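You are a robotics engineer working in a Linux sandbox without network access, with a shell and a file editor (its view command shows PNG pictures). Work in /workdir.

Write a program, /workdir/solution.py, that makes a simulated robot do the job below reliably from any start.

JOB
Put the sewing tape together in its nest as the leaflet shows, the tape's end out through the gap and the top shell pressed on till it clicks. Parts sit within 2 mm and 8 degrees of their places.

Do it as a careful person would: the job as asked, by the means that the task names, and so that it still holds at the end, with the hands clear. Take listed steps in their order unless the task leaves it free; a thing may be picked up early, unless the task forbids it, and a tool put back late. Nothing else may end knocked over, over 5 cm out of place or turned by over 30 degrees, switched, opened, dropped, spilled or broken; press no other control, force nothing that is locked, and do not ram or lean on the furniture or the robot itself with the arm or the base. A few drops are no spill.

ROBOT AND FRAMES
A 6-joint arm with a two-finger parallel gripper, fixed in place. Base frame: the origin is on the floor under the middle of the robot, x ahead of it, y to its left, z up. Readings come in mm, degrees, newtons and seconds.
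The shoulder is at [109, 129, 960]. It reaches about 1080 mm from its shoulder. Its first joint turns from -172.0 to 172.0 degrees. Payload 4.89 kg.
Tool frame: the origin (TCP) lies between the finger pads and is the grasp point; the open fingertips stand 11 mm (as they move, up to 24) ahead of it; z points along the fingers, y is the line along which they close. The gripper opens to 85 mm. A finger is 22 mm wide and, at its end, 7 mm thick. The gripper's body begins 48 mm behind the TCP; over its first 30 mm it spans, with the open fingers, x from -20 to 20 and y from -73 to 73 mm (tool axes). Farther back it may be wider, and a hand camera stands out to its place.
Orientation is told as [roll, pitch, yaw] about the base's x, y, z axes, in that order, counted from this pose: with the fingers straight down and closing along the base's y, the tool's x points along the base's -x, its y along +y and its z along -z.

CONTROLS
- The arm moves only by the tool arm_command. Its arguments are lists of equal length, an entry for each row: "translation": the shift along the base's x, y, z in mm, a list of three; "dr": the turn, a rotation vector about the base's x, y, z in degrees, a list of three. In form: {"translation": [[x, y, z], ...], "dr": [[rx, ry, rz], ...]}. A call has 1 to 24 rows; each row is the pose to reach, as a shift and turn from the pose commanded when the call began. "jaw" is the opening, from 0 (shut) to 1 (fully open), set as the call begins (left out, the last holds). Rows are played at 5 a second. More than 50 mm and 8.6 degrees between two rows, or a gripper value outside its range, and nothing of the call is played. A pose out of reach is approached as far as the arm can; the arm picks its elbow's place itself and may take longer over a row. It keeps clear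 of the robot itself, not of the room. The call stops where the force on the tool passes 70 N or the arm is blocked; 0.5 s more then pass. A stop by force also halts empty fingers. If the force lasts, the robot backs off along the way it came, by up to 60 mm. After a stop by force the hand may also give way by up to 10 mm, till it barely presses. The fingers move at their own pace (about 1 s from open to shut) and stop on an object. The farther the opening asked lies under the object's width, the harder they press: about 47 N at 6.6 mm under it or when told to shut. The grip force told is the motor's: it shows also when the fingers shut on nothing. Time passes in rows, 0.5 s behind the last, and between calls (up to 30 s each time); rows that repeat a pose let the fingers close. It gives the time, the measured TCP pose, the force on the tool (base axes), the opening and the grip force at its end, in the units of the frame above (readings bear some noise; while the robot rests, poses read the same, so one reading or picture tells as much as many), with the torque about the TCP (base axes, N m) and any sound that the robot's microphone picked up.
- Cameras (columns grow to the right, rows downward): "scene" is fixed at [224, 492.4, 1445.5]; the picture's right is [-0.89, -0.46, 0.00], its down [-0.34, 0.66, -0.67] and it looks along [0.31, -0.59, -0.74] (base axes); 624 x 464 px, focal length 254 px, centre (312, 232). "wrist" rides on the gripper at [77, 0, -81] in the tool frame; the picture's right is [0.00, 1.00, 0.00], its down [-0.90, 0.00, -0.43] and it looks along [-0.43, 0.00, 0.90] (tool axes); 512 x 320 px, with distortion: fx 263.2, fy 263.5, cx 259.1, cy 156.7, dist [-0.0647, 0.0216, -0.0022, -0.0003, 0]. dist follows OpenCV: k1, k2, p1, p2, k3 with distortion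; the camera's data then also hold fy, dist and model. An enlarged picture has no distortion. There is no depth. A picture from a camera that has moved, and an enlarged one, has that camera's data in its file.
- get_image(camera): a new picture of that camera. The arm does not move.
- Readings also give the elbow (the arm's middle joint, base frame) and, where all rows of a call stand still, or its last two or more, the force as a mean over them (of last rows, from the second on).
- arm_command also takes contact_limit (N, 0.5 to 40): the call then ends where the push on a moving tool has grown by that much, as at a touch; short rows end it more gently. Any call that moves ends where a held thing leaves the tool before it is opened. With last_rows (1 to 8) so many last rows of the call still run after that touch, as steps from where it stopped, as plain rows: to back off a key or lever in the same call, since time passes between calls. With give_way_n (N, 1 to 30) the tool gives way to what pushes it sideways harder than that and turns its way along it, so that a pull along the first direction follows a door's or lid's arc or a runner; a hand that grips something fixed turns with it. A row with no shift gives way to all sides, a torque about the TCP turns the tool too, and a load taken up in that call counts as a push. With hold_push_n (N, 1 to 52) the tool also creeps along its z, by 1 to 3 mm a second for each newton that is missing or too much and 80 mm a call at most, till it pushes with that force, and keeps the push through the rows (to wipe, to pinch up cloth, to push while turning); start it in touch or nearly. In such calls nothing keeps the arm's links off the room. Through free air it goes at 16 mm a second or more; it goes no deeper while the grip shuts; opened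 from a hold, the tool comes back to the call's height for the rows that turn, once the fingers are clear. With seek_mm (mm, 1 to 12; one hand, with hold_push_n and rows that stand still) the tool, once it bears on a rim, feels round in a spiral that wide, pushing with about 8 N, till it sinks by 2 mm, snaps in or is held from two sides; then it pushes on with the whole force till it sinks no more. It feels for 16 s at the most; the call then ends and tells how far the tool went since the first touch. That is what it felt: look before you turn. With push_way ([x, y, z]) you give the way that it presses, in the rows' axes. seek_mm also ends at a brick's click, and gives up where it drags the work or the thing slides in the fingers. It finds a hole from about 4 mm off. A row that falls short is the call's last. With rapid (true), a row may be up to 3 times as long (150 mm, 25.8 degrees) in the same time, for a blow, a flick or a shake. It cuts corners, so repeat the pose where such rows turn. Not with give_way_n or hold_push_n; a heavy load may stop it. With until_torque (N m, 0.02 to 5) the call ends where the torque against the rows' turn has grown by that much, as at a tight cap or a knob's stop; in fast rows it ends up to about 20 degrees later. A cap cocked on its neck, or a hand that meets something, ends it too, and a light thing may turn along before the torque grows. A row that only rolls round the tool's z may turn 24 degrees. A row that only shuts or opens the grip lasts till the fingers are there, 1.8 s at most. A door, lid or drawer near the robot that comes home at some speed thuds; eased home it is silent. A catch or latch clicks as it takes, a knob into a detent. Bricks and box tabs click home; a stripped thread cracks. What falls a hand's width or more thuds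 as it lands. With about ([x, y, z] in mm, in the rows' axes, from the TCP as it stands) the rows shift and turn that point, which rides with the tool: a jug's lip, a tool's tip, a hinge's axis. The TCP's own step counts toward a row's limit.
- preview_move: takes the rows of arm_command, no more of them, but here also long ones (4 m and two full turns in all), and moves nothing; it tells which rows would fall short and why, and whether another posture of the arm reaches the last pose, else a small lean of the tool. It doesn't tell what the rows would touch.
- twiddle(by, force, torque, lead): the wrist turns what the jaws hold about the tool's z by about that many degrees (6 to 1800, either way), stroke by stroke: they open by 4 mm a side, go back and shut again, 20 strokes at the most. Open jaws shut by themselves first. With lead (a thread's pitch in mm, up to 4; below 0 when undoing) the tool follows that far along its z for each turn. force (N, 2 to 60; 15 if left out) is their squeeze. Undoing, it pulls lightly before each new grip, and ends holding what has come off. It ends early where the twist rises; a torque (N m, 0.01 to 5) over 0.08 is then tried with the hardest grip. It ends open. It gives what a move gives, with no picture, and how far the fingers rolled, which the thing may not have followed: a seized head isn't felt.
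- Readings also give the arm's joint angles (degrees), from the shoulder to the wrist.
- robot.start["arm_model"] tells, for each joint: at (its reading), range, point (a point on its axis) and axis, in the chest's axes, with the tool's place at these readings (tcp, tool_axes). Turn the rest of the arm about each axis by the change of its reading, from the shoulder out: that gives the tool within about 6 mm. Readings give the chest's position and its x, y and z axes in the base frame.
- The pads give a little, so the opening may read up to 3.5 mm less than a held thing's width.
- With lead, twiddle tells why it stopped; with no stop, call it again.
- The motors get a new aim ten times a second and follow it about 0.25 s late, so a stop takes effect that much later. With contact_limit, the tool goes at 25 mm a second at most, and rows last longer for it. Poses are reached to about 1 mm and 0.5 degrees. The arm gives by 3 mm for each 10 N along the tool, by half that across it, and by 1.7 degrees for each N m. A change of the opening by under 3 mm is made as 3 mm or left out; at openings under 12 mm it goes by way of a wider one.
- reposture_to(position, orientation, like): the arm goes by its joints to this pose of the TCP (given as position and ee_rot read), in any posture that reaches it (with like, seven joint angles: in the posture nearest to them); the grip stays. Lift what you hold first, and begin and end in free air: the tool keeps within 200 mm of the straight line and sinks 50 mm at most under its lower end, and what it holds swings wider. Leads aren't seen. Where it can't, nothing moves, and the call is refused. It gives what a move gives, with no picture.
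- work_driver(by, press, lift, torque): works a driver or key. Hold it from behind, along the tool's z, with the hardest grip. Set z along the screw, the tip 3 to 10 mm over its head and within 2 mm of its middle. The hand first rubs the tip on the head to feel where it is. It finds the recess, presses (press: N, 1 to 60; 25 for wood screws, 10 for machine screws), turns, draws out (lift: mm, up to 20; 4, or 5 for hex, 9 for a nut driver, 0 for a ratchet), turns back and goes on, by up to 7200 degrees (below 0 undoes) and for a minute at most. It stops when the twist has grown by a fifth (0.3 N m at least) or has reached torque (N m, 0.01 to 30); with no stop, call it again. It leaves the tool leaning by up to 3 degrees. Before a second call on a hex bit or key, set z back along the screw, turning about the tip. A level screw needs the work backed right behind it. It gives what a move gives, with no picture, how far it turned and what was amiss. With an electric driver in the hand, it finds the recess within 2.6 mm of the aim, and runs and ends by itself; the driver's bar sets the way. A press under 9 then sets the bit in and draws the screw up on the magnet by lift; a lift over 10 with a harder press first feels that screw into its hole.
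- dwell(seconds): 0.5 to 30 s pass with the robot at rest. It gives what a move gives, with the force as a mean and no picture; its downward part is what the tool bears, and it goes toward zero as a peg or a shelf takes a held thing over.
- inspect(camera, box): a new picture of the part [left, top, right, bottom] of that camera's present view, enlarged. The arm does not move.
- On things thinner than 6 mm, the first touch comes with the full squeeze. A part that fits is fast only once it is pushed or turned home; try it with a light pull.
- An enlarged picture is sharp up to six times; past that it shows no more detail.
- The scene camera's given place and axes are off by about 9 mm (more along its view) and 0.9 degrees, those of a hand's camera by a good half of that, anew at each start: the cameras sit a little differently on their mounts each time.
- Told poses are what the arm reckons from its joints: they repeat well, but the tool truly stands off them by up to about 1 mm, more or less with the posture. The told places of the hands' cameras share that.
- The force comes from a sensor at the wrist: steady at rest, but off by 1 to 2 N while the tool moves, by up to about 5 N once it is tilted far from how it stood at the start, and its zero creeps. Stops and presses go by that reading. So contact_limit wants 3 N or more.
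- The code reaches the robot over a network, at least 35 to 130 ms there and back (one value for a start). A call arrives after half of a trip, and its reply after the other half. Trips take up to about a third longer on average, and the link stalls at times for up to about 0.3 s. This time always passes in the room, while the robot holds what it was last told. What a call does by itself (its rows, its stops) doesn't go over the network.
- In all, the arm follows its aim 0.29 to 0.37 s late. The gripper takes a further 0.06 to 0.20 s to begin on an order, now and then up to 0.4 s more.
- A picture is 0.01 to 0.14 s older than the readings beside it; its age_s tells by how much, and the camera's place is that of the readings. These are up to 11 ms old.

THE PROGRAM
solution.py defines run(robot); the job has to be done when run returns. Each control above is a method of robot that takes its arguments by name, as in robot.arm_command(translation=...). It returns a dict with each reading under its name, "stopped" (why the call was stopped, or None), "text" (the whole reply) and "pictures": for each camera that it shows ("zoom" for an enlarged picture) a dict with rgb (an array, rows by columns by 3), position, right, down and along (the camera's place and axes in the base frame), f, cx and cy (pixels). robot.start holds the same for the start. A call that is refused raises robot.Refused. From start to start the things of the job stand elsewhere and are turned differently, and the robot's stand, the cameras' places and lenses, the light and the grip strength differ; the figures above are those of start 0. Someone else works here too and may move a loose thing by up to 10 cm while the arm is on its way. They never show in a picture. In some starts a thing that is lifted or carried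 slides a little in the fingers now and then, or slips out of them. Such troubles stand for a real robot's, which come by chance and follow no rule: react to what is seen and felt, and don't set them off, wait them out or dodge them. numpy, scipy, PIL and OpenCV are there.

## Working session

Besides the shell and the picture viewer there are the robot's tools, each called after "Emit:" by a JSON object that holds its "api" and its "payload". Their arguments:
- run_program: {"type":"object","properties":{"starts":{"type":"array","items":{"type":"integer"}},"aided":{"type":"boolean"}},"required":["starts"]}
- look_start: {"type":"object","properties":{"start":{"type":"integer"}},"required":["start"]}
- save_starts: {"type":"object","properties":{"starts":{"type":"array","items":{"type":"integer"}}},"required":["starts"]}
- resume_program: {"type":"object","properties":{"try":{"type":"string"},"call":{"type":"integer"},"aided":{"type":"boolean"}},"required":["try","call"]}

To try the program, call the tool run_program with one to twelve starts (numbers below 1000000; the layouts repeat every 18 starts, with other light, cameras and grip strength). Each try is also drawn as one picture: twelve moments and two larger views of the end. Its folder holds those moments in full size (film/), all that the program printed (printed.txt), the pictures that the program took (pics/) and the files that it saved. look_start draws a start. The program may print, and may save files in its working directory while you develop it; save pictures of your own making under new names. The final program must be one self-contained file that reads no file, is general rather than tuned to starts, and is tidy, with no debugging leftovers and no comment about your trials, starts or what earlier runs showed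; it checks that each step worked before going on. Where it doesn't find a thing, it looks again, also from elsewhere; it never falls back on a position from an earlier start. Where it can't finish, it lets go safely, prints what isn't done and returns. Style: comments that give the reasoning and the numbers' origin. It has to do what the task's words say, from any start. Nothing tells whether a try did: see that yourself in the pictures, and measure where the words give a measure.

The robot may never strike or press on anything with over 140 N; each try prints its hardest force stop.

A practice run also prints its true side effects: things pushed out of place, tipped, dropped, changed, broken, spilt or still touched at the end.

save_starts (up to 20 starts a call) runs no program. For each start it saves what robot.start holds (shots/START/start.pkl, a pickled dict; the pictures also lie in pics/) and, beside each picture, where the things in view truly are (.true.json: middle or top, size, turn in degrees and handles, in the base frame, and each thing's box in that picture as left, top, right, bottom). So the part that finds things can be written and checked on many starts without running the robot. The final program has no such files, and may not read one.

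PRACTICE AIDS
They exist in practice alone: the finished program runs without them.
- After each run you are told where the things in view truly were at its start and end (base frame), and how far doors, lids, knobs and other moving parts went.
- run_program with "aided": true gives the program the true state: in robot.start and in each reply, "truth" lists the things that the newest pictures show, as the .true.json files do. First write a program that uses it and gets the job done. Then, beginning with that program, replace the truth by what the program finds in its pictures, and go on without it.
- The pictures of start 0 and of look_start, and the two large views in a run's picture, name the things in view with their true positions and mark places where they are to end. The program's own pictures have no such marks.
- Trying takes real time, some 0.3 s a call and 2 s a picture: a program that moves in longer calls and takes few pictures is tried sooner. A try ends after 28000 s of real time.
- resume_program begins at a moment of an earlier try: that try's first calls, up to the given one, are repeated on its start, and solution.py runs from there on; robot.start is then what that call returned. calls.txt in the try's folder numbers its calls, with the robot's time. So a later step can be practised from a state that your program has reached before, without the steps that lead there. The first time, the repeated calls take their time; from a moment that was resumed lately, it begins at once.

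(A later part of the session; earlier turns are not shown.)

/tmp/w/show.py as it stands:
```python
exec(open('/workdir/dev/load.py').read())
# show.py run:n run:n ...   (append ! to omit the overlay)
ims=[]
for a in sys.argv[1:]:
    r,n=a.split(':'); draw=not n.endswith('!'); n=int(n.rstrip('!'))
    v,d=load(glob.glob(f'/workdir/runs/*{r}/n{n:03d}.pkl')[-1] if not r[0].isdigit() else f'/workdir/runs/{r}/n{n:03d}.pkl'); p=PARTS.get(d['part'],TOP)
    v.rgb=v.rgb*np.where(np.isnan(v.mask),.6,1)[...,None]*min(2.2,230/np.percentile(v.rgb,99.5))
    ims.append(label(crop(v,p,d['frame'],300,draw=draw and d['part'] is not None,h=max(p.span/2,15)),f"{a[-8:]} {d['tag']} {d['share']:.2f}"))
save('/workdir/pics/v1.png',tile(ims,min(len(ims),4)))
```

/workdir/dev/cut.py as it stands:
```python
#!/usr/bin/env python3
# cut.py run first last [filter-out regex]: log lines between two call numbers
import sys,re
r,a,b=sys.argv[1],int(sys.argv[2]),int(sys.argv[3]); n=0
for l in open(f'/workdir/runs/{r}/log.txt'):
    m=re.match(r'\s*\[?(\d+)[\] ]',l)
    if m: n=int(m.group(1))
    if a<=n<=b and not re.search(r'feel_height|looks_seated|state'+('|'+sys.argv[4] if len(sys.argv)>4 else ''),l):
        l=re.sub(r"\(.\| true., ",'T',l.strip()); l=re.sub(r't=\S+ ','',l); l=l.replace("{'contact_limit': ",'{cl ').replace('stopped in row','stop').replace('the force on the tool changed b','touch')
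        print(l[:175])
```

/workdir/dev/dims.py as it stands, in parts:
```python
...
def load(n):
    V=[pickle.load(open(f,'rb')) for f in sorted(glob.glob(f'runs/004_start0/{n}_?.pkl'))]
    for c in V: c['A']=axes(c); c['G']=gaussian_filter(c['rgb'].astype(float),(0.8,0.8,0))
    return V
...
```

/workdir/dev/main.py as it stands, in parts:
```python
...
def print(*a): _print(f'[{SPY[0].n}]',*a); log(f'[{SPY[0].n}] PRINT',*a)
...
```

```bash
cd /workdir && python3 dev/cut.py 043_start9 218 262 'rec1 (top|low)' | cut -c1-150; python3 - <<'E'
import pickle,glob
import numpy as np
np.set_printoptions(precision=1,suppress=True)
for n in sorted(int(f.split('_')[-1][:-4]) for f in glob.glob('runs/043_start9/state_*.pkl')):
    if 220<n<560:
        d=pickle.load(open(f'runs/043_start9/state_{n}.pkl','rb')); print(n,d['bench']['places'].get('rewind button',np.zeros((4,4)))[:3,3],d['T']['rewind button']['centre'],d['T']['rewind button']['tilt'],d['bench']['seated'])
E
```

```text
218 rows=7  -> [724.5, 215.5, 770.2] [-0.1, 0.1, -1.6] F=[-0.4, -0.5, -0.2] gap=14.0 g=44.4
219 rows=4 {'jaw': 0.259} -> [724.5, 215.5, 770.1] [-0.1, 0.1, -1.6] F=[-0.2, -0.4, -0.3] gap=22.4 g=0.0
220 rows=2  -> [724.2, 215.5, 785.3] [-0.1, 0.1, -1.6] F=[0.0, -0.5, -0.6] gap=22.4 g=0.0
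[220] > see_wedge
[220] > find top shell
221 rows=5  -> [740.6, 213.3, 816.3] [-0.1, 11.6, -1.6] F=[-0.1, -0.6, -0.1] gap=22.4 g=0.1
[225] #45 see_wedge  [709.39 212.93 741.42] yaw -0.0 slant 0.5 match 0.19
[225] < see_wedge True
[225] > rock_button
226 rows=4 {'jaw': 0.259} -> [740.6, 213.3, 816.3] [-0.1, 11.5, -1.6] F=[-0.1, -0.6, -0.1] gap=22.4 g=0.1
227 rows=5  -> [709.0, 212.8, 782.8] [-0.1, 0.0, -1.1] F=[-0.1, -0.6, -0.3] gap=22.4 g=0.2
228 rows=13 {cl 3.5} -> [709.2, 213.0, 770.0] [-0.1, 0.0, -1.1] F=[0.1, -0.4, -0.2] gap=22.4 g=0.1
229 rows=5 {'jaw': 0.0} -> [709.2, 213.0, 770.0] [-0.1, 0.0, -1.1] F=[-0.1, -0.1, -0.2] gap=0.0 g=35.1
230 rows=12 {cl 4} -> [721.5, 213.0, 770.4] [-0.1, 0.0, -1.1] F=[-0.4, -0.5, -0.1] gap=0.0 g=35.6
231 rows=7  -> [718.3, 213.2, 770.9] [0.2, -12.0, -1.1] F=[0.1, -0.2, -0.6] gap=0.0 g=35.3
232 rows=11  -> [718.1, 210.8, 771.0] [0.0, -12.0, 18.6] F=[-0.2, 0.3, -0.7] gap=0.0 g=35.5
233 rows=20  -> [718.6, 214.1, 770.5] [-0.1, -12.0, -21.3] F=[0.2, -0.3, -1.0] gap=0.0 g=35.1
234 rows=10  -> [718.3, 212.4, 771.1] [-0.2, -12.1, -1.3] F=[0.1, -0.5, -0.5] gap=0.0 g=35.9
235 rows=7  -> [720.9, 212.7, 770.5] [0.2, -0.1, -1.4] F=[0.1, -0.5, 0.2] gap=0.0 g=35.7
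236 rows=5 {'jaw': 0.259} -> [720.9, 212.7, 770.5] [0.2, -0.1, -1.4] F=[-0.1, -0.5, 0.1] gap=22.0 g=0.1
237 rows=2  -> [721.9, 212.4, 784.8] [0.2, -0.1, -1.4] F=[-0.1, -0.5, -0.6] gap=22.0 g=0.0
[237] > see_wedge
[237] > find top shell
238 rows=5  -> [738.6, 210.6, 815.5] [0.2, 11.5, -1.4] F=[0.0, -1.1, 0.0] gap=22.0 g=0.0
[242] #48 see_wedge  [709.09 193.39 741.45] yaw 0.0 slant 0.8 match 0.19
[242] < see_wedge False
[242] > find lower shell
243 rows=8  -> [866.9, 96.0, 818.9] [0.2, 11.4, -1.4] F=[-0.2, -0.1, 0.2] gap=22.0 g=0.0
[245] > pick lower shell
246 rows=6 {'jaw': 0.706} -> [866.8, 96.2, 818.9] [-0.3, 11.5, -1.5] F=[-0.3, -0.6, 0.1] gap=60.0 g=0.2
247 rows=10  -> [803.3, 99.7, 791.6] [0.0, 0.0, -49.3] F=[0.6, -0.6, -0.2] gap=60.0 g=0.1
[247] > confirm lower shell
[249] #51 confirm lower shell [803.23 100.05 730.11] yaw 130.5 slant 0.0 match 0.81 T[806.0, 97.0, 740.0], [730.0, 751.0], -140.0, 0)
[249] #52 confirm lower shell [803.22  99.9  729.92] yaw 130.5 slant 0.5 match 0.78 T[806.0, 97.0, 740.0], [730.0, 751.0], -140.0, 0)
250 rows=2  -> [803.5, 99.8, 774.3] [0.0, 0.0, -49.3] F=[0.2, -0.9, 0.0] gap=60.0 g=0.0
[250] > reach_down lower shell
251 rows=19 {cl 3.5} -> [803.6, 100.2, 749.0] [0.0, 0.0, -49.3] F=[0.2, -0.6, 0.5] gap=60.0 g=0.1 stop 19: touch
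252 rows=3  -> [803.5, 100.2, 751.6] [0.0, 0.0, -49.3] F=[0.0, -0.7, -0.4] gap=60.0 g=0.1
[252] < reach_down 0.19
253 rows=4 {'jaw': 0.588} -> [803.5, 100.2, 751.7] [0.0, 0.0, -49.3] F=[0.1, -0.4, -0.4] gap=54.0 g=16.4
254 rows=6 {cl 15} -> [803.4, 100.4, 766.8] [0.0, 0.0, -49.3] F=[0.1, -0.7, -1.0] gap=54.0 g=17.2
[254] > insert lower shell
255 rows=22  -> [760.1, 268.4, 776.5] [-0.2, 0.1, 90.2] F=[-0.3, -0.6, 0.1] gap=54.0 g=16.3
[255] > see_hold
[257] #53 see_hold lower shell [760.22 268.08 754.99] yaw -90.0 slant 0.6 match 0.94 T[760.0, 272.0, 765.0], [755.0, 776.0], 0.0, 0)
[257] > see_stack
[259] #54 see_stack  [760.39 219.56 741.92] yaw -89.9 slant 0.0 match 0.94
260 rows=6  -> [760.5, 220.1, 771.4] [-0.2, 0.0, 90.2] F=[0.9, 1.5, 2.7] gap=54.0 g=17.3
[260] > sink
261 rows=9 {cl 3.5} -> [760.4, 219.8, 771.3] [-0.1, 0.1, 90.2] F=[0.2, -0.2, -0.1] gap=54.0 g=17.9 stop 4: touchy
262 rows=9 {cl 8} -> [760.5, 219.9, 771.1] [-0.2, 0.1, 90.2] F=[0.2, -0.1, 0.1] gap=54.0 g=17.6 stop 6: touchy
[262] < sink False
237 [709.4 212.9 741.4] [742.0, 215.0, 747.0] 0 []
242 [709.1 193.4 741.4] [742.0, 215.0, 747.0] 0 []
314 [709.1 193.4 741.4] [746.0, 209.0, 747.0] 0 []
386 [709.1 193.4 741.4] [755.0, 202.0, 747.0] 0 []
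424 [709.1 193.4 741.4] [758.0, 187.0, 747.0] 0 []
447 [709.1 193.4 741.4] [758.0, 186.0, 747.0] 0 []
468 [709.1 193.4 741.4] [758.0, 184.0, 747.0] 0 []
475 [709.1 193.4 741.4] [758.0, 184.0, 747.0] 0 ['lower shell']
496 [709.1 193.4 741.4] [758.0, 184.0, 747.0] 0 ['lower shell']
503 [709.1 193.4 741.4] [758.0, 184.0, 747.0] 0 ['lower shell', 'spring drum']
542 [709.1 193.4 741.4] [757.0, 183.0, 747.0] 0 ['lower shell', 'spring drum']
```

View /workdir/runs/043_start9/film.png

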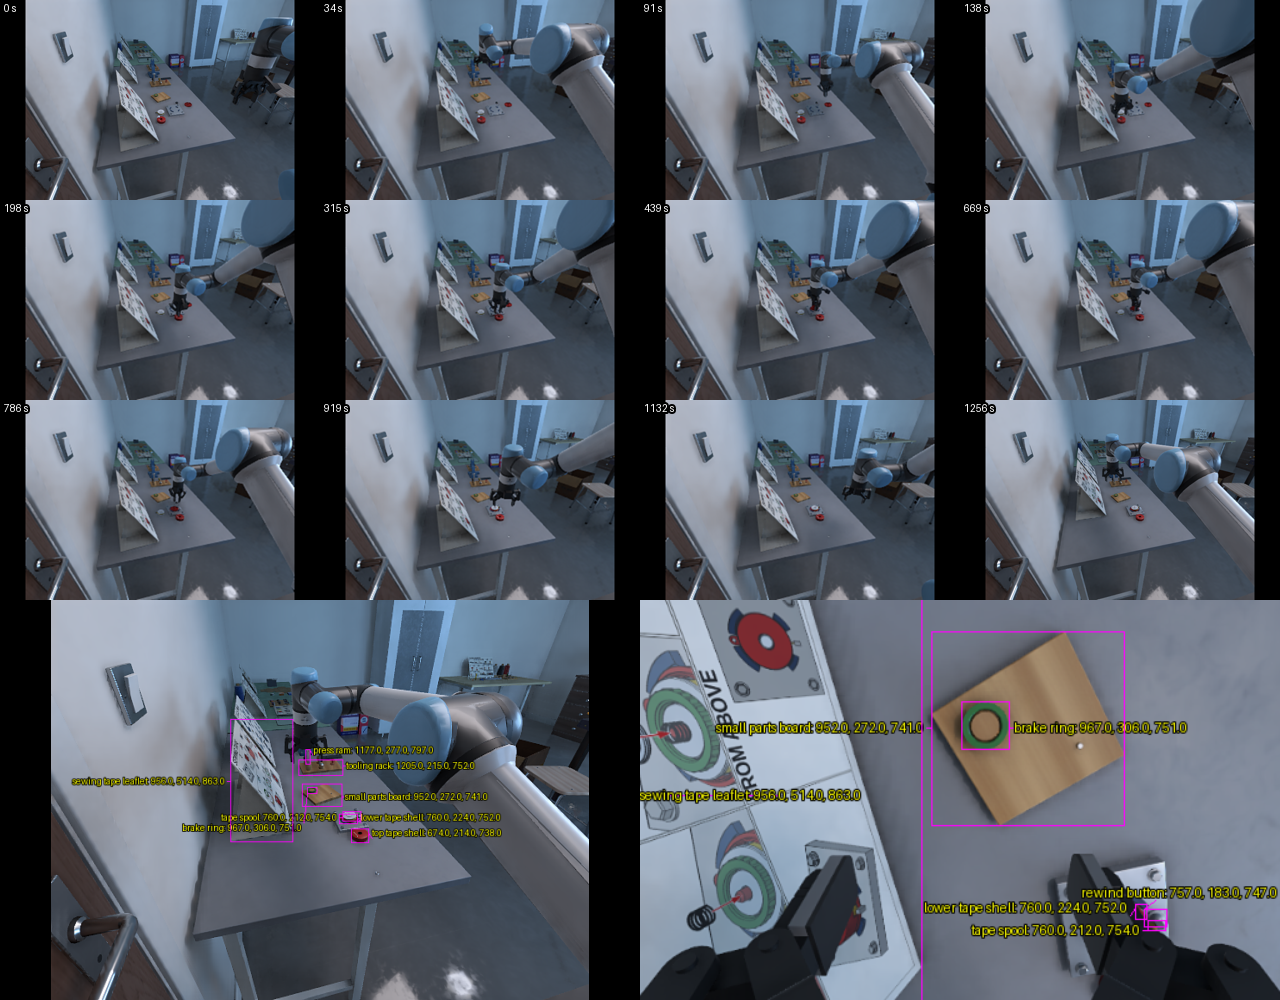

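```bash
cd /workdir && python3 dev/cut.py 043_start9 545 560 | cut -c1-150; echo; python3 dev/cut.py 043_start13 108 162 | cut -c1-150 | awk 'NR<4 || NR>16' | head -36; grep "#.* see_wedge\|confirm top\|rec1 top" runs/043_start13/log.txt | sed 's/(.| true.,/T/' | cut -c1-120 | awk '/see_wedge/ || NR%2==0' | tail -12
```

```text
[545] #97 rec1 spool [760.04 219.67 745.57] yaw 0.0 slant 0.3 match 0.60 T[760.0, 212.0, 754.0], [744.0, 765.0], -1.0, 7)
[545] #98 rec1 spool [760.06 219.66 745.82] yaw -89.8 slant 0.3 match 0.64 T[760.0, 212.0, 754.0], [744.0, 765.0], -1.0, 7)
[545] #99 rec48 spool [760.15 218.79 748.7 ] yaw 59.4 slant 6.9 match 0.97 T[760.0, 212.0, 754.0], [744.0, 765.0], -1.0, 7)
546 rows=6 {'jaw': 1.0} -> [790.9, 163.5, 797.0] [-0.1, 11.5, -60.0] F=[-0.3, -0.6, 0.4] gap=85.2 g=0.1
547 rows=5  -> [760.5, 214.9, 791.7] [-0.3, -0.1, -60.1] F=[-0.3, -0.3, -0.3] gap=85.2 g=0.0
[549] #100 rec1 spool [760.16 219.21 746.72] yaw -89.8 slant 3.9 match 0.58 T[760.0, 212.0, 754.0], [744.0, 765.0], -1.0, 7)
[549] #101 rec1 spool [760.16 219.1  746.95] yaw 59.4 slant 6.2 match 0.63 T[760.0, 212.0, 754.0], [744.0, 765.0], -1.0, 7)
[549] > feel_seated spool
550 rows=2  -> [760.8, 215.0, 798.2] [-0.3, 0.0, -60.1] F=[0.0, -0.4, -0.2] gap=85.2 g=0.0
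551 rows=7 {'jaw': 0.353} -> [760.8, 215.0, 798.2] [-0.3, 0.0, -60.1] F=[0.1, -0.3, -0.4] gap=29.6 g=0.2
552 rows=2  -> [760.0, 219.8, 799.4] [-0.3, 0.0, -60.1] F=[0.1, -0.9, 0.0] gap=29.6 g=0.0
553 rows=22 {cl 3.5} -> [760.2, 219.9, 782.5] [-0.4, -0.1, -60.1] F=[0.6, -0.6, 0.9] gap=29.6 g=0.1 stop 11: touch
[553] < feel_seated 4.22
[553] PRINT the spool stands 4.2 mm off its seat; fitting it anew
[553] > find spool
554 rows=5  -> [790.8, 162.7, 797.2] [0.2, 11.7, -60.0] F=[-0.2, -0.1, 0.6] gap=29.6 g=0.0
[556] #102 rec1 spool [760.12 219.63 745.92] yaw 0.0 slant 0.2 match 0.58 T[760.0, 212.0, 754.0], [744.0, 765.0], 0.0, 7)
[556] #103 rec1 spool [760.11 219.6  745.83] yaw -91.0 slant 0.2 match 0.57 T[760.0, 212.0, 754.0], [744.0, 765.0], 0.0, 7)
[556] #104 rec48 spool [760.31 218.78 748.47] yaw 120.4 slant 6.6 match 0.95 T[760.0, 212.0, 754.0], [744.0, 765.0], 0.0, 7)
557 rows=7 {'jaw': 1.0} -> [790.8, 162.7, 797.3] [0.2, 11.7, -60.0] F=[-0.1, -0.2, 0.6] gap=85.2 g=0.2
558 rows=5  -> [761.4, 214.6, 791.1] [0.1, 0.2, -60.1] F=[0.3, -0.9, 0.4] gap=85.2 g=0.0
[560] #105 rec1 spool [760.41 219.2  746.34] yaw 0.0 slant 4.0 match 0.46 T[760.0, 212.0, 754.0], [744.0, 765.0], 0.0, 7)
[560] #106 rec1 spool [760.5  219.04 746.45] yaw 120.3 slant 6.5 match 0.48 T[760.0, 212.0, 754.0], [744.0, 765.0], 0.0, 7)
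[560] > survey

108 rows=5  -> [664.6, 133.1, 787.9] [0.0, 11.4, -85.8] F=[0.2, 1.3, -0.2] gap=59.9 g=0.1
[110] #28 rec1 top shell [660.15 190.43 729.63] yaw 0.0 slant 0.2 match 0.96 T[660.0, 191.0, 738.0], [730.0, 746.0], 174.0, 0)
[110] #29 rec1 top shell [660.15 190.43 729.67] yaw 84.6 slant 0.2 match 0.94 T[660.0, 191.0, 738.0], [730.0, 746.0], 174.0, 0)
123 rows=4  -> [661.2, 196.6, 769.5] [0.0, -2.3, 87.2] F=[-4.9, -25.9, 11.0] gap=0.0 g=38.8
124 rows=4  -> [661.2, 196.7, 769.5] [-0.1, -2.1, 87.1] F=[-4.3, -29.0, 11.8] gap=0.0 g=39.1
125 rows=4  -> [661.5, 196.9, 769.5] [0.0, -1.8, 87.2] F=[-7.3, -34.1, 14.5] gap=0.0 g=38.8
126 rows=4  -> [661.8, 197.1, 769.4] [0.0, -1.5, 87.2] F=[-7.6, -40.0, 16.8] gap=0.0 g=38.7
127 rows=4  -> [662.1, 197.4, 769.6] [0.0, -1.3, 87.1] F=[-7.8, -45.8, 18.9] gap=0.0 g=38.5
128 rows=4  -> [662.4, 197.5, 769.7] [-0.1, -1.1, 87.1] F=[-7.1, -49.7, 20.9] gap=0.0 g=38.5
129 rows=4  -> [662.7, 197.8, 769.9] [0.0, -0.8, 86.9] F=[-5.9, -55.6, 20.1] gap=0.0 g=39.3
130 rows=4  -> [663.1, 197.8, 770.0] [-0.1, -0.8, 86.9] F=[-3.8, -55.4, 17.6] gap=0.0 g=39.6
131 rows=4  -> [663.7, 199.0, 770.1] [-0.4, -1.2, 87.0] F=[-6.3, -56.0, 29.2] gap=0.0 g=38.8
132 rows=4  -> [664.0, 199.3, 770.2] [-0.4, -1.1, 87.0] F=[-5.5, -56.6, 26.4] gap=0.0 g=38.4
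133 rows=4  -> [664.3, 199.7, 770.3] [-0.5, -0.8, 86.9] F=[-4.1, -60.0, 26.5] gap=0.0 g=38.7
134 rows=2  -> [663.5, 199.0, 770.5] [-0.3, 0.0, 81.2] F=[-1.2, -5.3, 4.3] gap=0.0 g=38.8 stop 2: the force on the tool passed its
[134] ! push_button: the arm stopped: stop 2: the force on the tool passed its limit at 72 N (the readings are from after the stop); the commanded pos
[134] PRINT the arm stopped: stop 2: the force on the tool passed its limit at 72 N (the readings are from after the stop); the commanded pose is now 
[134] > see_wedge
[134] > find top shell
135 rows=6  -> [665.1, 213.3, 791.4] [-0.2, 2.3, 81.1] F=[0.4, -0.3, 0.3] gap=4.1 g=0.0 stop 3: the held thing left the tool; th
[135] > survey
136 rows=14  -> [504.6, 205.4, 898.9] [0.0, 11.6, 164.6] F=[0.4, -0.3, 0.2] gap=4.1 g=0.1
143 rows=6  -> [600.4, 205.5, 898.8] [0.1, 11.5, 164.6] F=[-0.3, -0.7, 0.1] gap=4.1 g=0.0
150 rows=6  -> [697.1, 205.4, 899.0] [0.1, 11.5, 164.6] F=[-0.7, -0.8, 0.5] gap=4.1 g=0.0
157 rows=7  -> [608.1, 206.9, 793.4] [0.0, 11.6, 164.6] F=[0.3, -0.8, 0.4] gap=4.1 g=0.0
[159] #31 rec1 top shell [664.13 191.78 729.55] yaw -0.0 slant 0.1 match 0.95 T[664.0, 192.0, 738.0], [730.0, 746.0], 175.0, 0)
[159] #32 rec1 top shell [664.12 191.83 734.88] yaw 0.0 slant 0.0 match 0.50 T[664.0, 192.0, 738.0], [730.0, 746.0], 175.0, 0)
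[161] #33 see_wedge  [664.96 215.37 741.36] yaw 0.0 slant 3.8 match 0.79
[161] < see_wedge True
[161] > push_button
162 rows=4 {'jaw': 0.053} -> [608.2, 206.9, 793.5] [0.0, 11.6, 164.6] F=[0.1, -0.9, 0.6] gap=4.1 g=0.1
[159] #32 rec1 top shell [664.12 191.83 734.88] yaw 0.0 slant 0.0 match 0.50 T [664.0, 192.0, 738.0], [730.0, 746.0], 17
[161] #33 see_wedge  [664.96 215.37 741.36] yaw 0.0 slant 3.8 match 0.79 
[193] #34 rec1 top shell [664.62 191.92 728.92] yaw 0.0 slant 0.2 match 0.95 T [665.0, 192.0, 738.0], [730.0, 746.0], 17
[195] #36 see_wedge  [667.5  217.44 741.36] yaw -0.0 slant 3.0 match 0.85 
[222] #38 rec1 top shell [667.31 191.99 729.27] yaw 83.3 slant 0.3 match 0.99 T [667.0, 192.0, 738.0], [730.0, 746.0], 1
[224] #39 see_wedge  [669.81 226.83 741.24] yaw -0.0 slant 0.9 match 0.79 
[239] #40 rec1 top shell [663.71 189.08 729.4 ] yaw 0.0 slant 0.2 match 0.99 T [664.0, 190.0, 738.0], [730.0, 746.0], 17
[241] #42 see_wedge  [671.78 225.43 741.22] yaw 0.0 slant 2.4 match 0.69 
[427] #101 rec1 top shell [663.9  189.06 729.11] yaw 79.2 slant 0.0 match 1.00 T [664.0, 190.0, 738.0], [730.0, 746.0], 
[431] #102 confirm top shell [663.84 189.09 729.72] yaw 79.3 slant 0.0 match 0.83 T [664.0, 190.0, 738.0], [730.0, 746.0
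[449] #107 rec1 top shell [660.58 269.49 749.46] yaw -0.0 slant 0.1 match 0.74 T [660.0, 270.0, 758.0], [750.0, 766.0], 
[462] #109 rec1 top shell [660.97 269.38 747.52] yaw 0.0 slant 0.4 match 0.79 T [661.0, 270.0, 757.0], [749.0, 765.0], 1
```

```bash
cd /workdir && grep "confirm top\|see_hold lower" runs/043_start7/log.txt | sed 's/(.| true.,/T/' | cut -c1-150; for r in 037_start6 039_start6 037_start11; do grep "confirm top\|see_hold lower" runs/$r/log.txt | sed 's/(.| true.,/T/' | cut -c1-150 | head -3; done
```

```text
[93] > confirm top shell
[95] #23 confirm top shell [851.33  78.15 729.23] yaw -136.7 slant 0.0 match 0.38 T [851.0, 78.0, 738.0], [730.0, 746.0], -46.0, 0)
[95] #24 confirm top shell [851.42  77.92 728.67] yaw -136.7 slant 1.1 match 0.40 T [851.0, 78.0, 738.0], [730.0, 746.0], -46.0, 0)
[124] #32 see_hold lower shell [809.74 172.26 754.23] yaw -89.7 slant 0.4 match 0.38 T [810.0, 176.0, 765.0], [754.0, 775.0], 0.0, 0)
[278] > confirm top shell
[280] #80 confirm top shell [809.73 141.65 729.22] yaw -152.4 slant 0.0 match 0.33 T [810.0, 141.0, 738.0], [730.0, 746.0], -62.0, 0)
[280] #81 confirm top shell [809.71 141.16 728.42] yaw -152.4 slant 0.2 match 0.33 T [810.0, 141.0, 738.0], [730.0, 746.0], -62.0, 0)
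[285] > confirm top shell
[287] #84 confirm top shell [810.25 141.64 729.18] yaw -152.5 slant 0.0 match 0.12 T [810.0, 141.0, 738.0], [730.0, 746.0], -62.0, 0)
[287] #85 confirm top shell [809.8  141.12 728.28] yaw -152.5 slant 0.8 match 0.37 T [810.0, 141.0, 738.0], [730.0, 746.0], -62.0, 0)
[292] > confirm top shell
[294] #88 confirm top shell [810.   141.75 729.08] yaw -152.6 slant 0.0 match 0.40 T [810.0, 141.0, 738.0], [730.0, 746.0], -62.0, 0)
[294] #89 confirm top shell [809.94 141.28 728.33] yaw -152.6 slant 0.2 match 0.38 T [810.0, 141.0, 738.0], [730.0, 746.0], -62.0, 0)
[138] #30 see_hold lower shell [764.71 317.96 754.72] yaw -89.9 slant 0.7 match 0.93 T [764.0, 321.0, 765.0], [754.0, 775.0], 0.0, 0)
[405] > confirm top shell
[407] #107 confirm top shell [762.15 182.81 729.68] yaw 168.9 slant 0.0 match 0.06 T [762.0, 182.0, 738.0], [730.0, 746.0], -102.0, 0)
[100] #23 see_hold lower shell [760.18 222.06 754.84] yaw -89.4 slant 0.3 match 0.44 T [760.0, 226.0, 765.0], [754.0, 776.0], 1.0, 1)
[255] > confirm top shell
[257] #71 confirm top shell [762.25 182.83 729.03] yaw 169.0 slant 0.0 match 0.36 T [762.0, 182.0, 738.0], [730.0, 746.0], -102.0, 0)
[102] #23 see_hold lower shell [759.67 167.86 754.16] yaw -90.7 slant 0.8 match 0.94 T [760.0, 171.0, 765.0], [754.0, 775.0], -1.0, 0)
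[298] > confirm top shell
[300] #83 confirm top shell [649.62  -3.12 729.49] yaw -152.6 slant 0.0 match 0.42 T [650.0, -4.0, 738.0], [730.0, 746.0], -62.0, 0)
```

```bash
cd /workdir && sed -i 's/crop(v,p,d\[.frame.\],300,/crop(v,p,d["frame"],int(__import__("os").environ.get("N",300)),/; s/min(len(ims),4)/min(len(ims),int(__import__("os").environ.get("C",4)))/' /tmp/w/show.py && N=420 C=3 python3 /tmp/w/show.py 043_start7:81 043_start7:81! 043_start7:32 039_start6:23 039_start6:23! 037_start6:108
```

```text
(no output)
```

View /workdir/pics/v1.png

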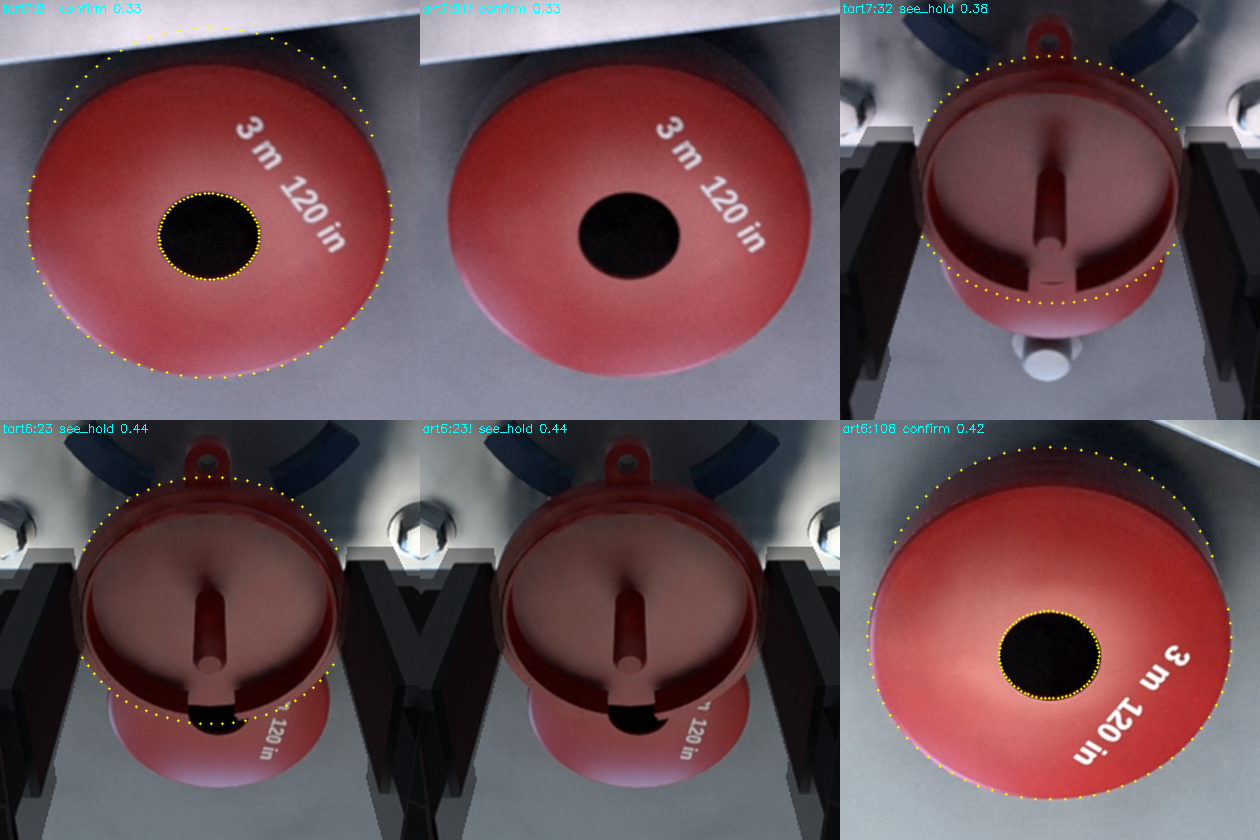

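```bash
cd /workdir && wc -l src/*.py && cat build.sh && cat src/a_geometry.py src/b_things.py src/c_arm.py
```

```text
  115 src/a_geometry.py
  135 src/b_things.py
  164 src/c_arm.py
  265 src/d_vision.py
  106 src/e_survey.py
   75 src/f_eye.py
  135 src/g_bench.py
  198 src/h_finder.py
  221 src/i_handler.py
  125 src/j_fitter.py
  108 src/k_wedge.py
  108 src/l_job.py
 1755 total
#!/bin/bash
# build.sh [dev files...]
cd /workdir; cat src/[a-z]_*.py "$@" > solution.py; python3 -m py_compile solution.py
"""Put the sewing tape together in its nest, in the order of the leaflet.

The hand camera is first calibrated on the nest. Each part is then found in a
survey of the bench, measured from two close views by fitting its outline,
gripped where the fingers have room, measured again in the hand, lowered under
force control and checked in its seat. Units: mm, degrees, newtons.
"""
import copy
from dataclasses import dataclass, field

import cv2
import numpy as np
from scipy.optimize import least_squares
from scipy.spatial.transform import Rotation

UP = np.array([0.0, 0.0, 1.0])


class Trouble(Exception):
    """A step did not work; it may be tried again."""


class GiveUp(Exception):
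    """The job cannot be finished."""


# ---------------------------------------------------------------- geometry
# A pose is a 4 x 4 matrix. A part's frame has its origin in the middle of its
# foot, z along its axis and, if it is keyed, x toward the tape's gap.

def pose(position=(0, 0, 0), turn=(0, 0, 0)):
    """The pose with this position and rotation vector."""
    result = np.eye(4)
    result[:3, :3] = Rotation.from_rotvec(turn, degrees=True).as_matrix()
    result[:3, 3] = position
    return result


def spin(angle):
    return pose(turn=(0, 0, angle))


def pitch(angle):
    return pose(turn=(0, angle, 0))


def shifted(frame, shift):
    return pose(shift) @ frame


def inverse(frame):
    return np.linalg.inv(frame)


def transform(frame, points):
    return np.asarray(points, float) @ frame[:3, :3].T + frame[:3, 3]


def rotation_vector(matrix):
    return Rotation.from_matrix(matrix[:3, :3]).as_rotvec(degrees=True)


def wrap(angle):
    return (angle + 180.0) % 360.0 - 180.0


def heading(vector):
    return np.degrees(np.arctan2(vector[1], vector[0]))


def direction(angle):
    angle = np.radians(angle)
    return np.stack([np.cos(angle), np.sin(angle), np.zeros_like(angle)], -1)


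def slant(frame):
    """The angle between a part's axis and the vertical."""
    return np.degrees(np.arccos(np.clip(frame[2, 2], -1, 1)))


def levelled(frame):
    return pose(frame[:3, 3]) @ spin(heading(frame[:3, 0]))


def apart(a, b):
    """The level distance between two poses."""
    return float(np.hypot(*(a[:2, 3] - b[:2, 3])))


def turned_about(frame, point, turn):
    """The pose after a turn (a rotation vector in the base's axes) about a point."""
    return pose(point, turn) @ shifted(frame, -np.asarray(point, float))


def grid(xs, ys, z=0.0):
    x, y = np.meshgrid(xs, ys)
    return np.stack([x, y, np.full(x.shape, float(z))], -1)


def level_shifts(reach, step):
    steps = np.arange(-reach, reach + step / 2, step)
    return grid(steps, steps).reshape(-1, 3)


def disc(radius, z, hole=0.0, step=2.0):
    """Points that fill a level disc or ring, its rims included."""
    rings = [direction(np.linspace(0, 360, int(2 * np.pi * r / step) + 1, endpoint=False)) * r
             for r in np.linspace(hole, radius, int((radius - hole) / step) + 2)]
    return np.vstack(rings) + UP * z


def slab(length, width, z, step=2.5):
    """Points that fill a level rectangle, its rim included."""
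    xs, ys = (np.linspace(-s / 2, s / 2, int(s / step) + 2) for s in (length, width))
    return grid(xs, ys, z).reshape(-1, 3)


# ---------------------------------------------------------------- the things
# All sizes were measured in calibrated, enlarged pictures of the things.

ANY, ABOVE, BELOW, BESIDE = range(4)


@dataclass
class Outline:
    """Samples of a thing's edges. Each sample has three candidate points; the one
    that stands out farthest along the sample's normal is the edge in a picture."""
    colour: str             # the picture channel in which the edges show
    points: np.ndarray
    normals: np.ndarray
    sides: np.ndarray       # whence each sample shows: from ANY side, ABOVE, BELOW or BESIDE

    def __add__(self, other):
        return Outline(self.colour, np.vstack([self.points, other.points]),
                       np.vstack([self.normals, other.normals]), np.r_[self.sides, other.sides])

    def thinned(self, stride):
        return Outline(self.colour, self.points[::stride], self.normals[::stride], self.sides[::stride])


def rim(colour, profile, hole=False, side=ANY, angles=range(0, 360, 5)):
    """The outline of a round wall, given as up to three (radius, height) corners."""
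    out = direction(np.array(angles, float))
    points = np.stack([out * r + UP * z for r, z in (profile * 3)[:3]], 1)
    return Outline(colour, points, -out if hole else out, np.full(len(out), side))


def flanks(colour, low, high):
    """The straight lines that bound a round wall, between two (radius, height)
    corners, where the part lies on its side."""
    out = np.repeat(direction(np.arange(0, 360, 5.0)), 22, 0)
    radii, heights = np.tile(np.linspace(low, high, 22), (72, 1)).T[..., None]
    return Outline(colour, np.stack([out * radii + UP * heights] * 3, 1), out, np.full(len(out), BESIDE))


def spring_wire():
    """Five coils of radius 4.09 with a lead of 1.7, closed flat at both ends."""
    angles = np.arange(-900, 900, 12.5)
    outline = rim('wire', [(4.09, 3.4)], angles=angles)
    outline.points += UP * np.clip(1.7 * angles / 360, -3, 3)[:, None, None]
    return outline


def nest_arc(first, last):
    """One of the nest's arcs: radii 27.3 to 34, 3.9 high, chamfered inside."""
    angles = np.arange(first + 4, last - 3.9, 2.0)
    outline = (rim('dark', [(34, 0), (34, 3.9)], angles=angles)
               + rim('dark', [(27.3, 0), (27.3, 2.6), (28.6, 3.9)], hole=True, angles=angles))
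    for angle, facing in ((first, first - 90), (last, last + 90)):
        for radius in (30, 31, 32, 33):
            end = rim('dark', [(radius, 0), (radius, 3.9)], angles=[angle])
            end.normals[:] = direction(facing)
            outline += end
    return outline


# The nest's frame lies on its plate, x toward the wide gap for the tape. The
# eyelet goes into the narrow gap on the other side.
NEST_ARCS = ((30, 58), (-58, -30), (122, 170), (-170, -122))
NEST_OUTLINE = sum((nest_arc(*arc) for arc in NEST_ARCS[1:]), nest_arc(*NEST_ARCS[0]))
NEST_ARC_TOPS = np.vstack([direction(np.arange(a, b + 1, 2.0)) * r + UP * 3.9
                           for a, b in NEST_ARCS for r in (27.5, 29.5, 32, 34)])
PLATE_SIZE = np.array([102.0, 110.0])
PLATE_HEIGHT = 12.0
PLATE_BOLTS = np.array([(x, y, 0.0) for x in (-40, 40) for y in (-44, 44)])
NEST_FITTINGS = np.vstack([NEST_ARC_TOPS] + [disc(r, z) + bolt for bolt in PLATE_BOLTS
                                             for r, z in ((6.5, 1.2), (5.2, 6))])
NEST_SURFACE = np.vstack([slab(*PLATE_SIZE, 0), NEST_FITTINGS])
LEAFLET_WIDTH, LEAFLET_LENGTH, LEAFLET_SLOPE = 420.0, 330.0, 54.0


@dataclass(eq=False)
class Part:
    name: str
    outline: Outline
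    tiers: tuple            # (radius, height, bore) of the tubes that it is made of
    width: float            # across the wall that the fingers take
    tips: tuple             # the fingertips' heights over its foot for a grip, best first
    seat: float             # its foot's height over the nest's plate when it is in place
    probe: tuple            # an opening, and the height over its foot that such fingers touch
    tumbles: tuple = (90,)  # the slants at which it can rest when it has fallen over
    keyed: bool = False     # whether its turn about its axis matters
    extra: np.ndarray = field(default_factory=lambda: np.zeros((0, 3)))

    @property
    def radius(self):
        return max(tier[0] for tier in self.tiers)

    @property
    def height(self):
        return max(tier[1] for tier in self.tiers)

    @property
    def span(self):
        """The size of a picture that shows it whole."""
        return 2 * np.hypot(*self.surface().T[:2]).max() + 14

    def surface(self):
        return np.vstack([disc(*tier) for tier in self.tiers] + [disc(self.radius, 0, self.radius), self.extra])

    def middle(self, frame):
        return transform(frame, UP * self.height / 2)


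LOWER = Part('lower shell', rim('red', [(26.8, 0.3), (27, 7), (24.6, 9)]),
             ((27, 7, 24.9), (24.9, 9, 23.3), (23.3, 2), (2.9, 21)),
             54, (1.5, 4.3), 0.0, (44, 9), (), True, slab(8, 7.6, 6) + (-31, 0, 0))
DRUM = Part('spring drum', rim('dark', [(9.95, 0.6), (9.95, 7.1), (9.2, 8)])
            + flanks('dark', (9.95, 1), (9.95, 7)),
            ((10, 8),), 20, (2.8, 4.5), 2.0, (9, 7.5))
SPOOL = Part('spool', rim('white', [(22.55, 0.3), (22.55, 10.7)]) + rim('white', [(3.3, 14)], True, ABOVE),
             ((22.5, 10.7), (12, 14)), 45, (6, 8), 2.0, (30, 10.7), (), True,
             slab(16, 4, 10) + (30.5, 0, 0))
RING = Part('brake ring', rim('green', [(17.7, 0), (17.7, 4)])
            + rim('green', [(12.4, 0.8), (12.4, 3.2), (13.1, 4)], True),
            ((17.7, 4),), 35.4, (-1, 0.9, 2), 12.7, (27, 4.4), ())
SPRING = Part('button spring', spring_wire(),
              ((4.3, 6.7),), 8.4, (1.2, 3), 16.0, (0, 6.7))
BUTTON = Part('rewind button', rim('white', [(10, 0.2), (10, 1.6), (6.1, 9)])
              + rim('white', [(6.05, 9)], side=ABOVE) + rim('white', [(4.7, 0)], True, BELOW),
              ((10, 1.6), (7, 9)), 14, (2.5, 4.5), 18.0, (0, 9), (114, 180))
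TOP = Part('top shell', rim('red', [(27, 0.3), (27, 14.6), (26.3, 15.3)]) + rim('red', [(7.35, 16.1)], True),
           ((27, 16),), 54, (4, 7), 8.0, (27, 16), (), True)
STEPS = (LOWER, DRUM, SPOOL, RING, SPRING, BUTTON, TOP)

# From afar the spring shows best by the dark inside its coils, and the drum by the
# bright coil on its top. A button that sticks in the top shell shows only its cap.
FAR_MARKS = {SPRING: rim('bright', [(3.75, 0.4), (3.75, 6.4)], True),
             DRUM: rim('bright', [(8.3, 8)]) + rim('bright', [(4.2, 8)], True)}
BUTTON_CAP = rim('bright', [(6.6, 4.5), (6.05, 9)])


# ---------------------------------------------------------------- the arm

FINGERS_DOWN = np.diag([-1.0, 1.0, -1.0, 1.0])
FULL_OPENING = 85.0
REACH = 810.0   # from the shoulder to the wrist; the stretched arm spans 817
TOUCH = 3.5     # N: just above the force reading's error in motion


def tool_pose(yaw, lean=0.0, position=(0, 0, 0)):
    """The tool turned by yaw and leaning about its closing line; a positive
    lean raises the camera."""
    return pose(position) @ spin(yaw) @ pitch(lean) @ FINGERS_DOWN


def fingertip(gap):
    """How far the fingertips stand ahead of the TCP: they swing on links of 57 mm.
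    The numbers fit the heights at which they touch a flat top."""
    return 10.8 + 57.15 * (np.sqrt(1 - (gap / 114.3 - 0.095) ** 2) - 0.7615)


def hand_boxes(gap):
    """The hand as boxes (low and high corners) in the tool frame, from side views."""
    tip, half = fingertip(gap), gap / 2
    finger = [((-11, half, tip - 38), (11, half + 7.3, tip)),           # pad
              ((-8, half, tip - 40), (8, half + 13.5, tip - 6)),        # its backing
              ((-15, half, tip - 60), (15, half + 33, tip - 30))]       # links
    other = [((lo[0], -hi[1], lo[2]), (hi[0], -lo[1], hi[2])) for lo, hi in finger]
    rest = [((-20, -75, -100), (20, 75, -45)),                          # palm
            ((-40, -40, -200), (40, 40, -92)),                          # body
            ((-60, -60, -300), (60, 60, -190)),                         # wrist
            ((35, -18, -122), (100, 18, -76)),                          # camera
            ((-56, -18, -122), (-30, 18, -76))]                         # box opposite it
    return np.array(finger + other + rest, float)


def box_corners(boxes):
    picks = np.array([(i, j, k) for i in (0, 1) for j in (0, 1) for k in (0, 1)])
    return boxes[:, picks, np.arange(3)]


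def posture(tool):
    """The first joint, the last joint and the wrist's place (out and up from the
    shoulder) at a tool pose. The lengths are those of the robot's arm model."""
    wrist = tool[:3, 3] - 242 * tool[:3, 2] - (60, 0, 960)
    first = heading(wrist) - np.degrees(np.arcsin(134 / max(np.hypot(*wrist[:2]), 134)))
    link = np.cross(tool[:3, 2], direction(first + 90))
    link /= np.linalg.norm(link)
    wrist = wrist - 100 * link
    last = heading((-link @ tool[:3, 0], link @ tool[:3, 1]))
    return first, last, (wrist @ direction(first), wrist[2])


def stretch(tool):
    return np.hypot(*posture(tool)[2])


def reachable(tool):
    """The last joint ends at 175 degrees. The wrist has to stay well above the
    fingers, or it would meet the bench."""
    _, last, (out, up) = posture(tool)
    return np.hypot(out, up) < REACH and abs(last) < 166 and 960 + up > tool[2, 3] + 80


def yaw_and_lean(tool):
    """The tool's orientation as a yaw, on the side that the last joint can turn
    through, followed by a rotation vector that is level."""
    x, y, z, w = Rotation.from_matrix((tool @ FINGERS_DOWN)[:3, :3]).as_quat()
    first, last, _ = posture(tool)
    yaw = first - last + wrap(2 * np.degrees(np.arctan2(z, w)) - first + last)
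    return np.r_[yaw, rotation_vector(spin(-yaw) @ tool @ FINGERS_DOWN)]


def path(start, goal, step, turn_step=8.0):
    """Poses that lead from start to goal in a straight line."""
    a, b = yaw_and_lean(start), yaw_and_lean(goal)
    shift = goal[:3, 3] - start[:3, 3]
    count = int(max(np.linalg.norm(shift) / step, np.linalg.norm(b - a) / turn_step)) + 1
    poses = []
    for share in np.arange(1, count + 1) / count:
        angles = a + (b - a) * share
        poses.append(pose(start[:3, 3] + shift * share) @ spin(angles[0])
                     @ pose(turn=angles[1:]) @ FINGERS_DOWN)
    return poses


def route(start, goal, step):
    """Like path, but where the straight way leaves the arm's reach, the hand does its
    turning nearer to the robot: within 740 mm it reaches at any lean that is used."""
    poses = path(start, goal, step)
    if max(map(stretch, poses)) < max(stretch(start), stretch(goal), REACH) + 2:
        return poses
    near = np.minimum(min(start[:3, 3], goal[:3, 3], key=lambda point: point[0]), (740, np.inf, np.inf))
    before, after = (shifted(tool, near - tool[:3, 3]) for tool in (start, goal))
    return path(start, before, step) + path(before, after, step) + path(after, goal, step)


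def blend(a, b, share):
    """The pose that lies this share of the way from a to b."""
    result = pose(turn=share * rotation_vector(b @ inverse(a))) @ a
    result[:3, 3] = a[:3, 3] + share * (b[:3, 3] - a[:3, 3])
    return result


class Arm:
    """Moves the tool to poses in the base frame and keeps the last readings.
    tool is the measured pose, aim the commanded one that the rows count from."""

    def __init__(self, robot):
        self.robot = robot
        self.read(robot.start)
        self.aim = self.tool

    def read(self, reply):
        self.tool = pose(reply['position'])
        self.tool[:3, :3] = Rotation.from_euler('xyz', reply['ee_rot'], degrees=True).as_matrix()
        self.tool = self.tool @ FINGERS_DOWN
        self.force = np.array(reply['ft_force'], float)
        self.gap, self.squeeze = reply['finger_gap'], reply['finger_force']
        self.heard = str(reply.get('heard') or '')
        return reply['stopped'] or ('the pose is out of reach' if 'out of reach' in reply['text'] else None)

    def play(self, poses, **options):
        """Run through the poses; returns why the arm stopped early, or None."""
        for first in range(0, len(poses), 24):
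            rows, start = poses[first:first + 24], self.aim
            stopped = self.read(self.robot.arm_command(
                translation=[(row[:3, 3] - start[:3, 3]).tolist() for row in rows],
                dr=[rotation_vector(row @ inverse(start)).tolist() for row in rows], **options))
            self.aim = rows[-1]
            if stopped:
                self.aim = self.tool
                if 'as far along' in stopped:
                    # A touch leaves the aim on the line of the rows.
                    line = rows[-1][:3, 3] - start[:3, 3]
                    self.aim = blend(start, rows[-1], (self.tool - start)[:3, 3] @ line / (line @ line))
                return stopped
        if np.linalg.norm(self.force) < 2:
            # Joint friction scatters the reading by 0.5 mm, so it corrects the aim only in part.
            self.aim = blend(self.aim, self.tool, 0.25)
        return None

    def move(self, goal, step=30.0, **options):
        return self.play(path(self.aim, goal, step) + [goal], **options)

    def shift(self, shift, step=30.0, **options):
        return self.move(shifted(self.aim, shift), step, **options)

    def nudge(self, shift):
        """A small step; the still rows behind it give a mean of the force."""
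        return self.play([shifted(self.aim, shift)] * 4)

    def feel(self, shift, limit=TOUCH, step=1.0):
        """Go along a line to its end, or until the force has grown by limit."""
        return self.play(path(self.aim, shifted(self.aim, shift), step), contact_limit=limit)

    def grip(self, gap):
        """Set the opening; the still rows give the fingers time for their stroke."""
        rows = 4 + int(abs(gap - self.gap) / 15)
        return self.play([self.aim] * rows, jaw=float(np.clip(gap / FULL_OPENING, 0, 1)))

    def rest(self, seconds=0.5):
        return self.read(self.robot.dwell(seconds=seconds))
```

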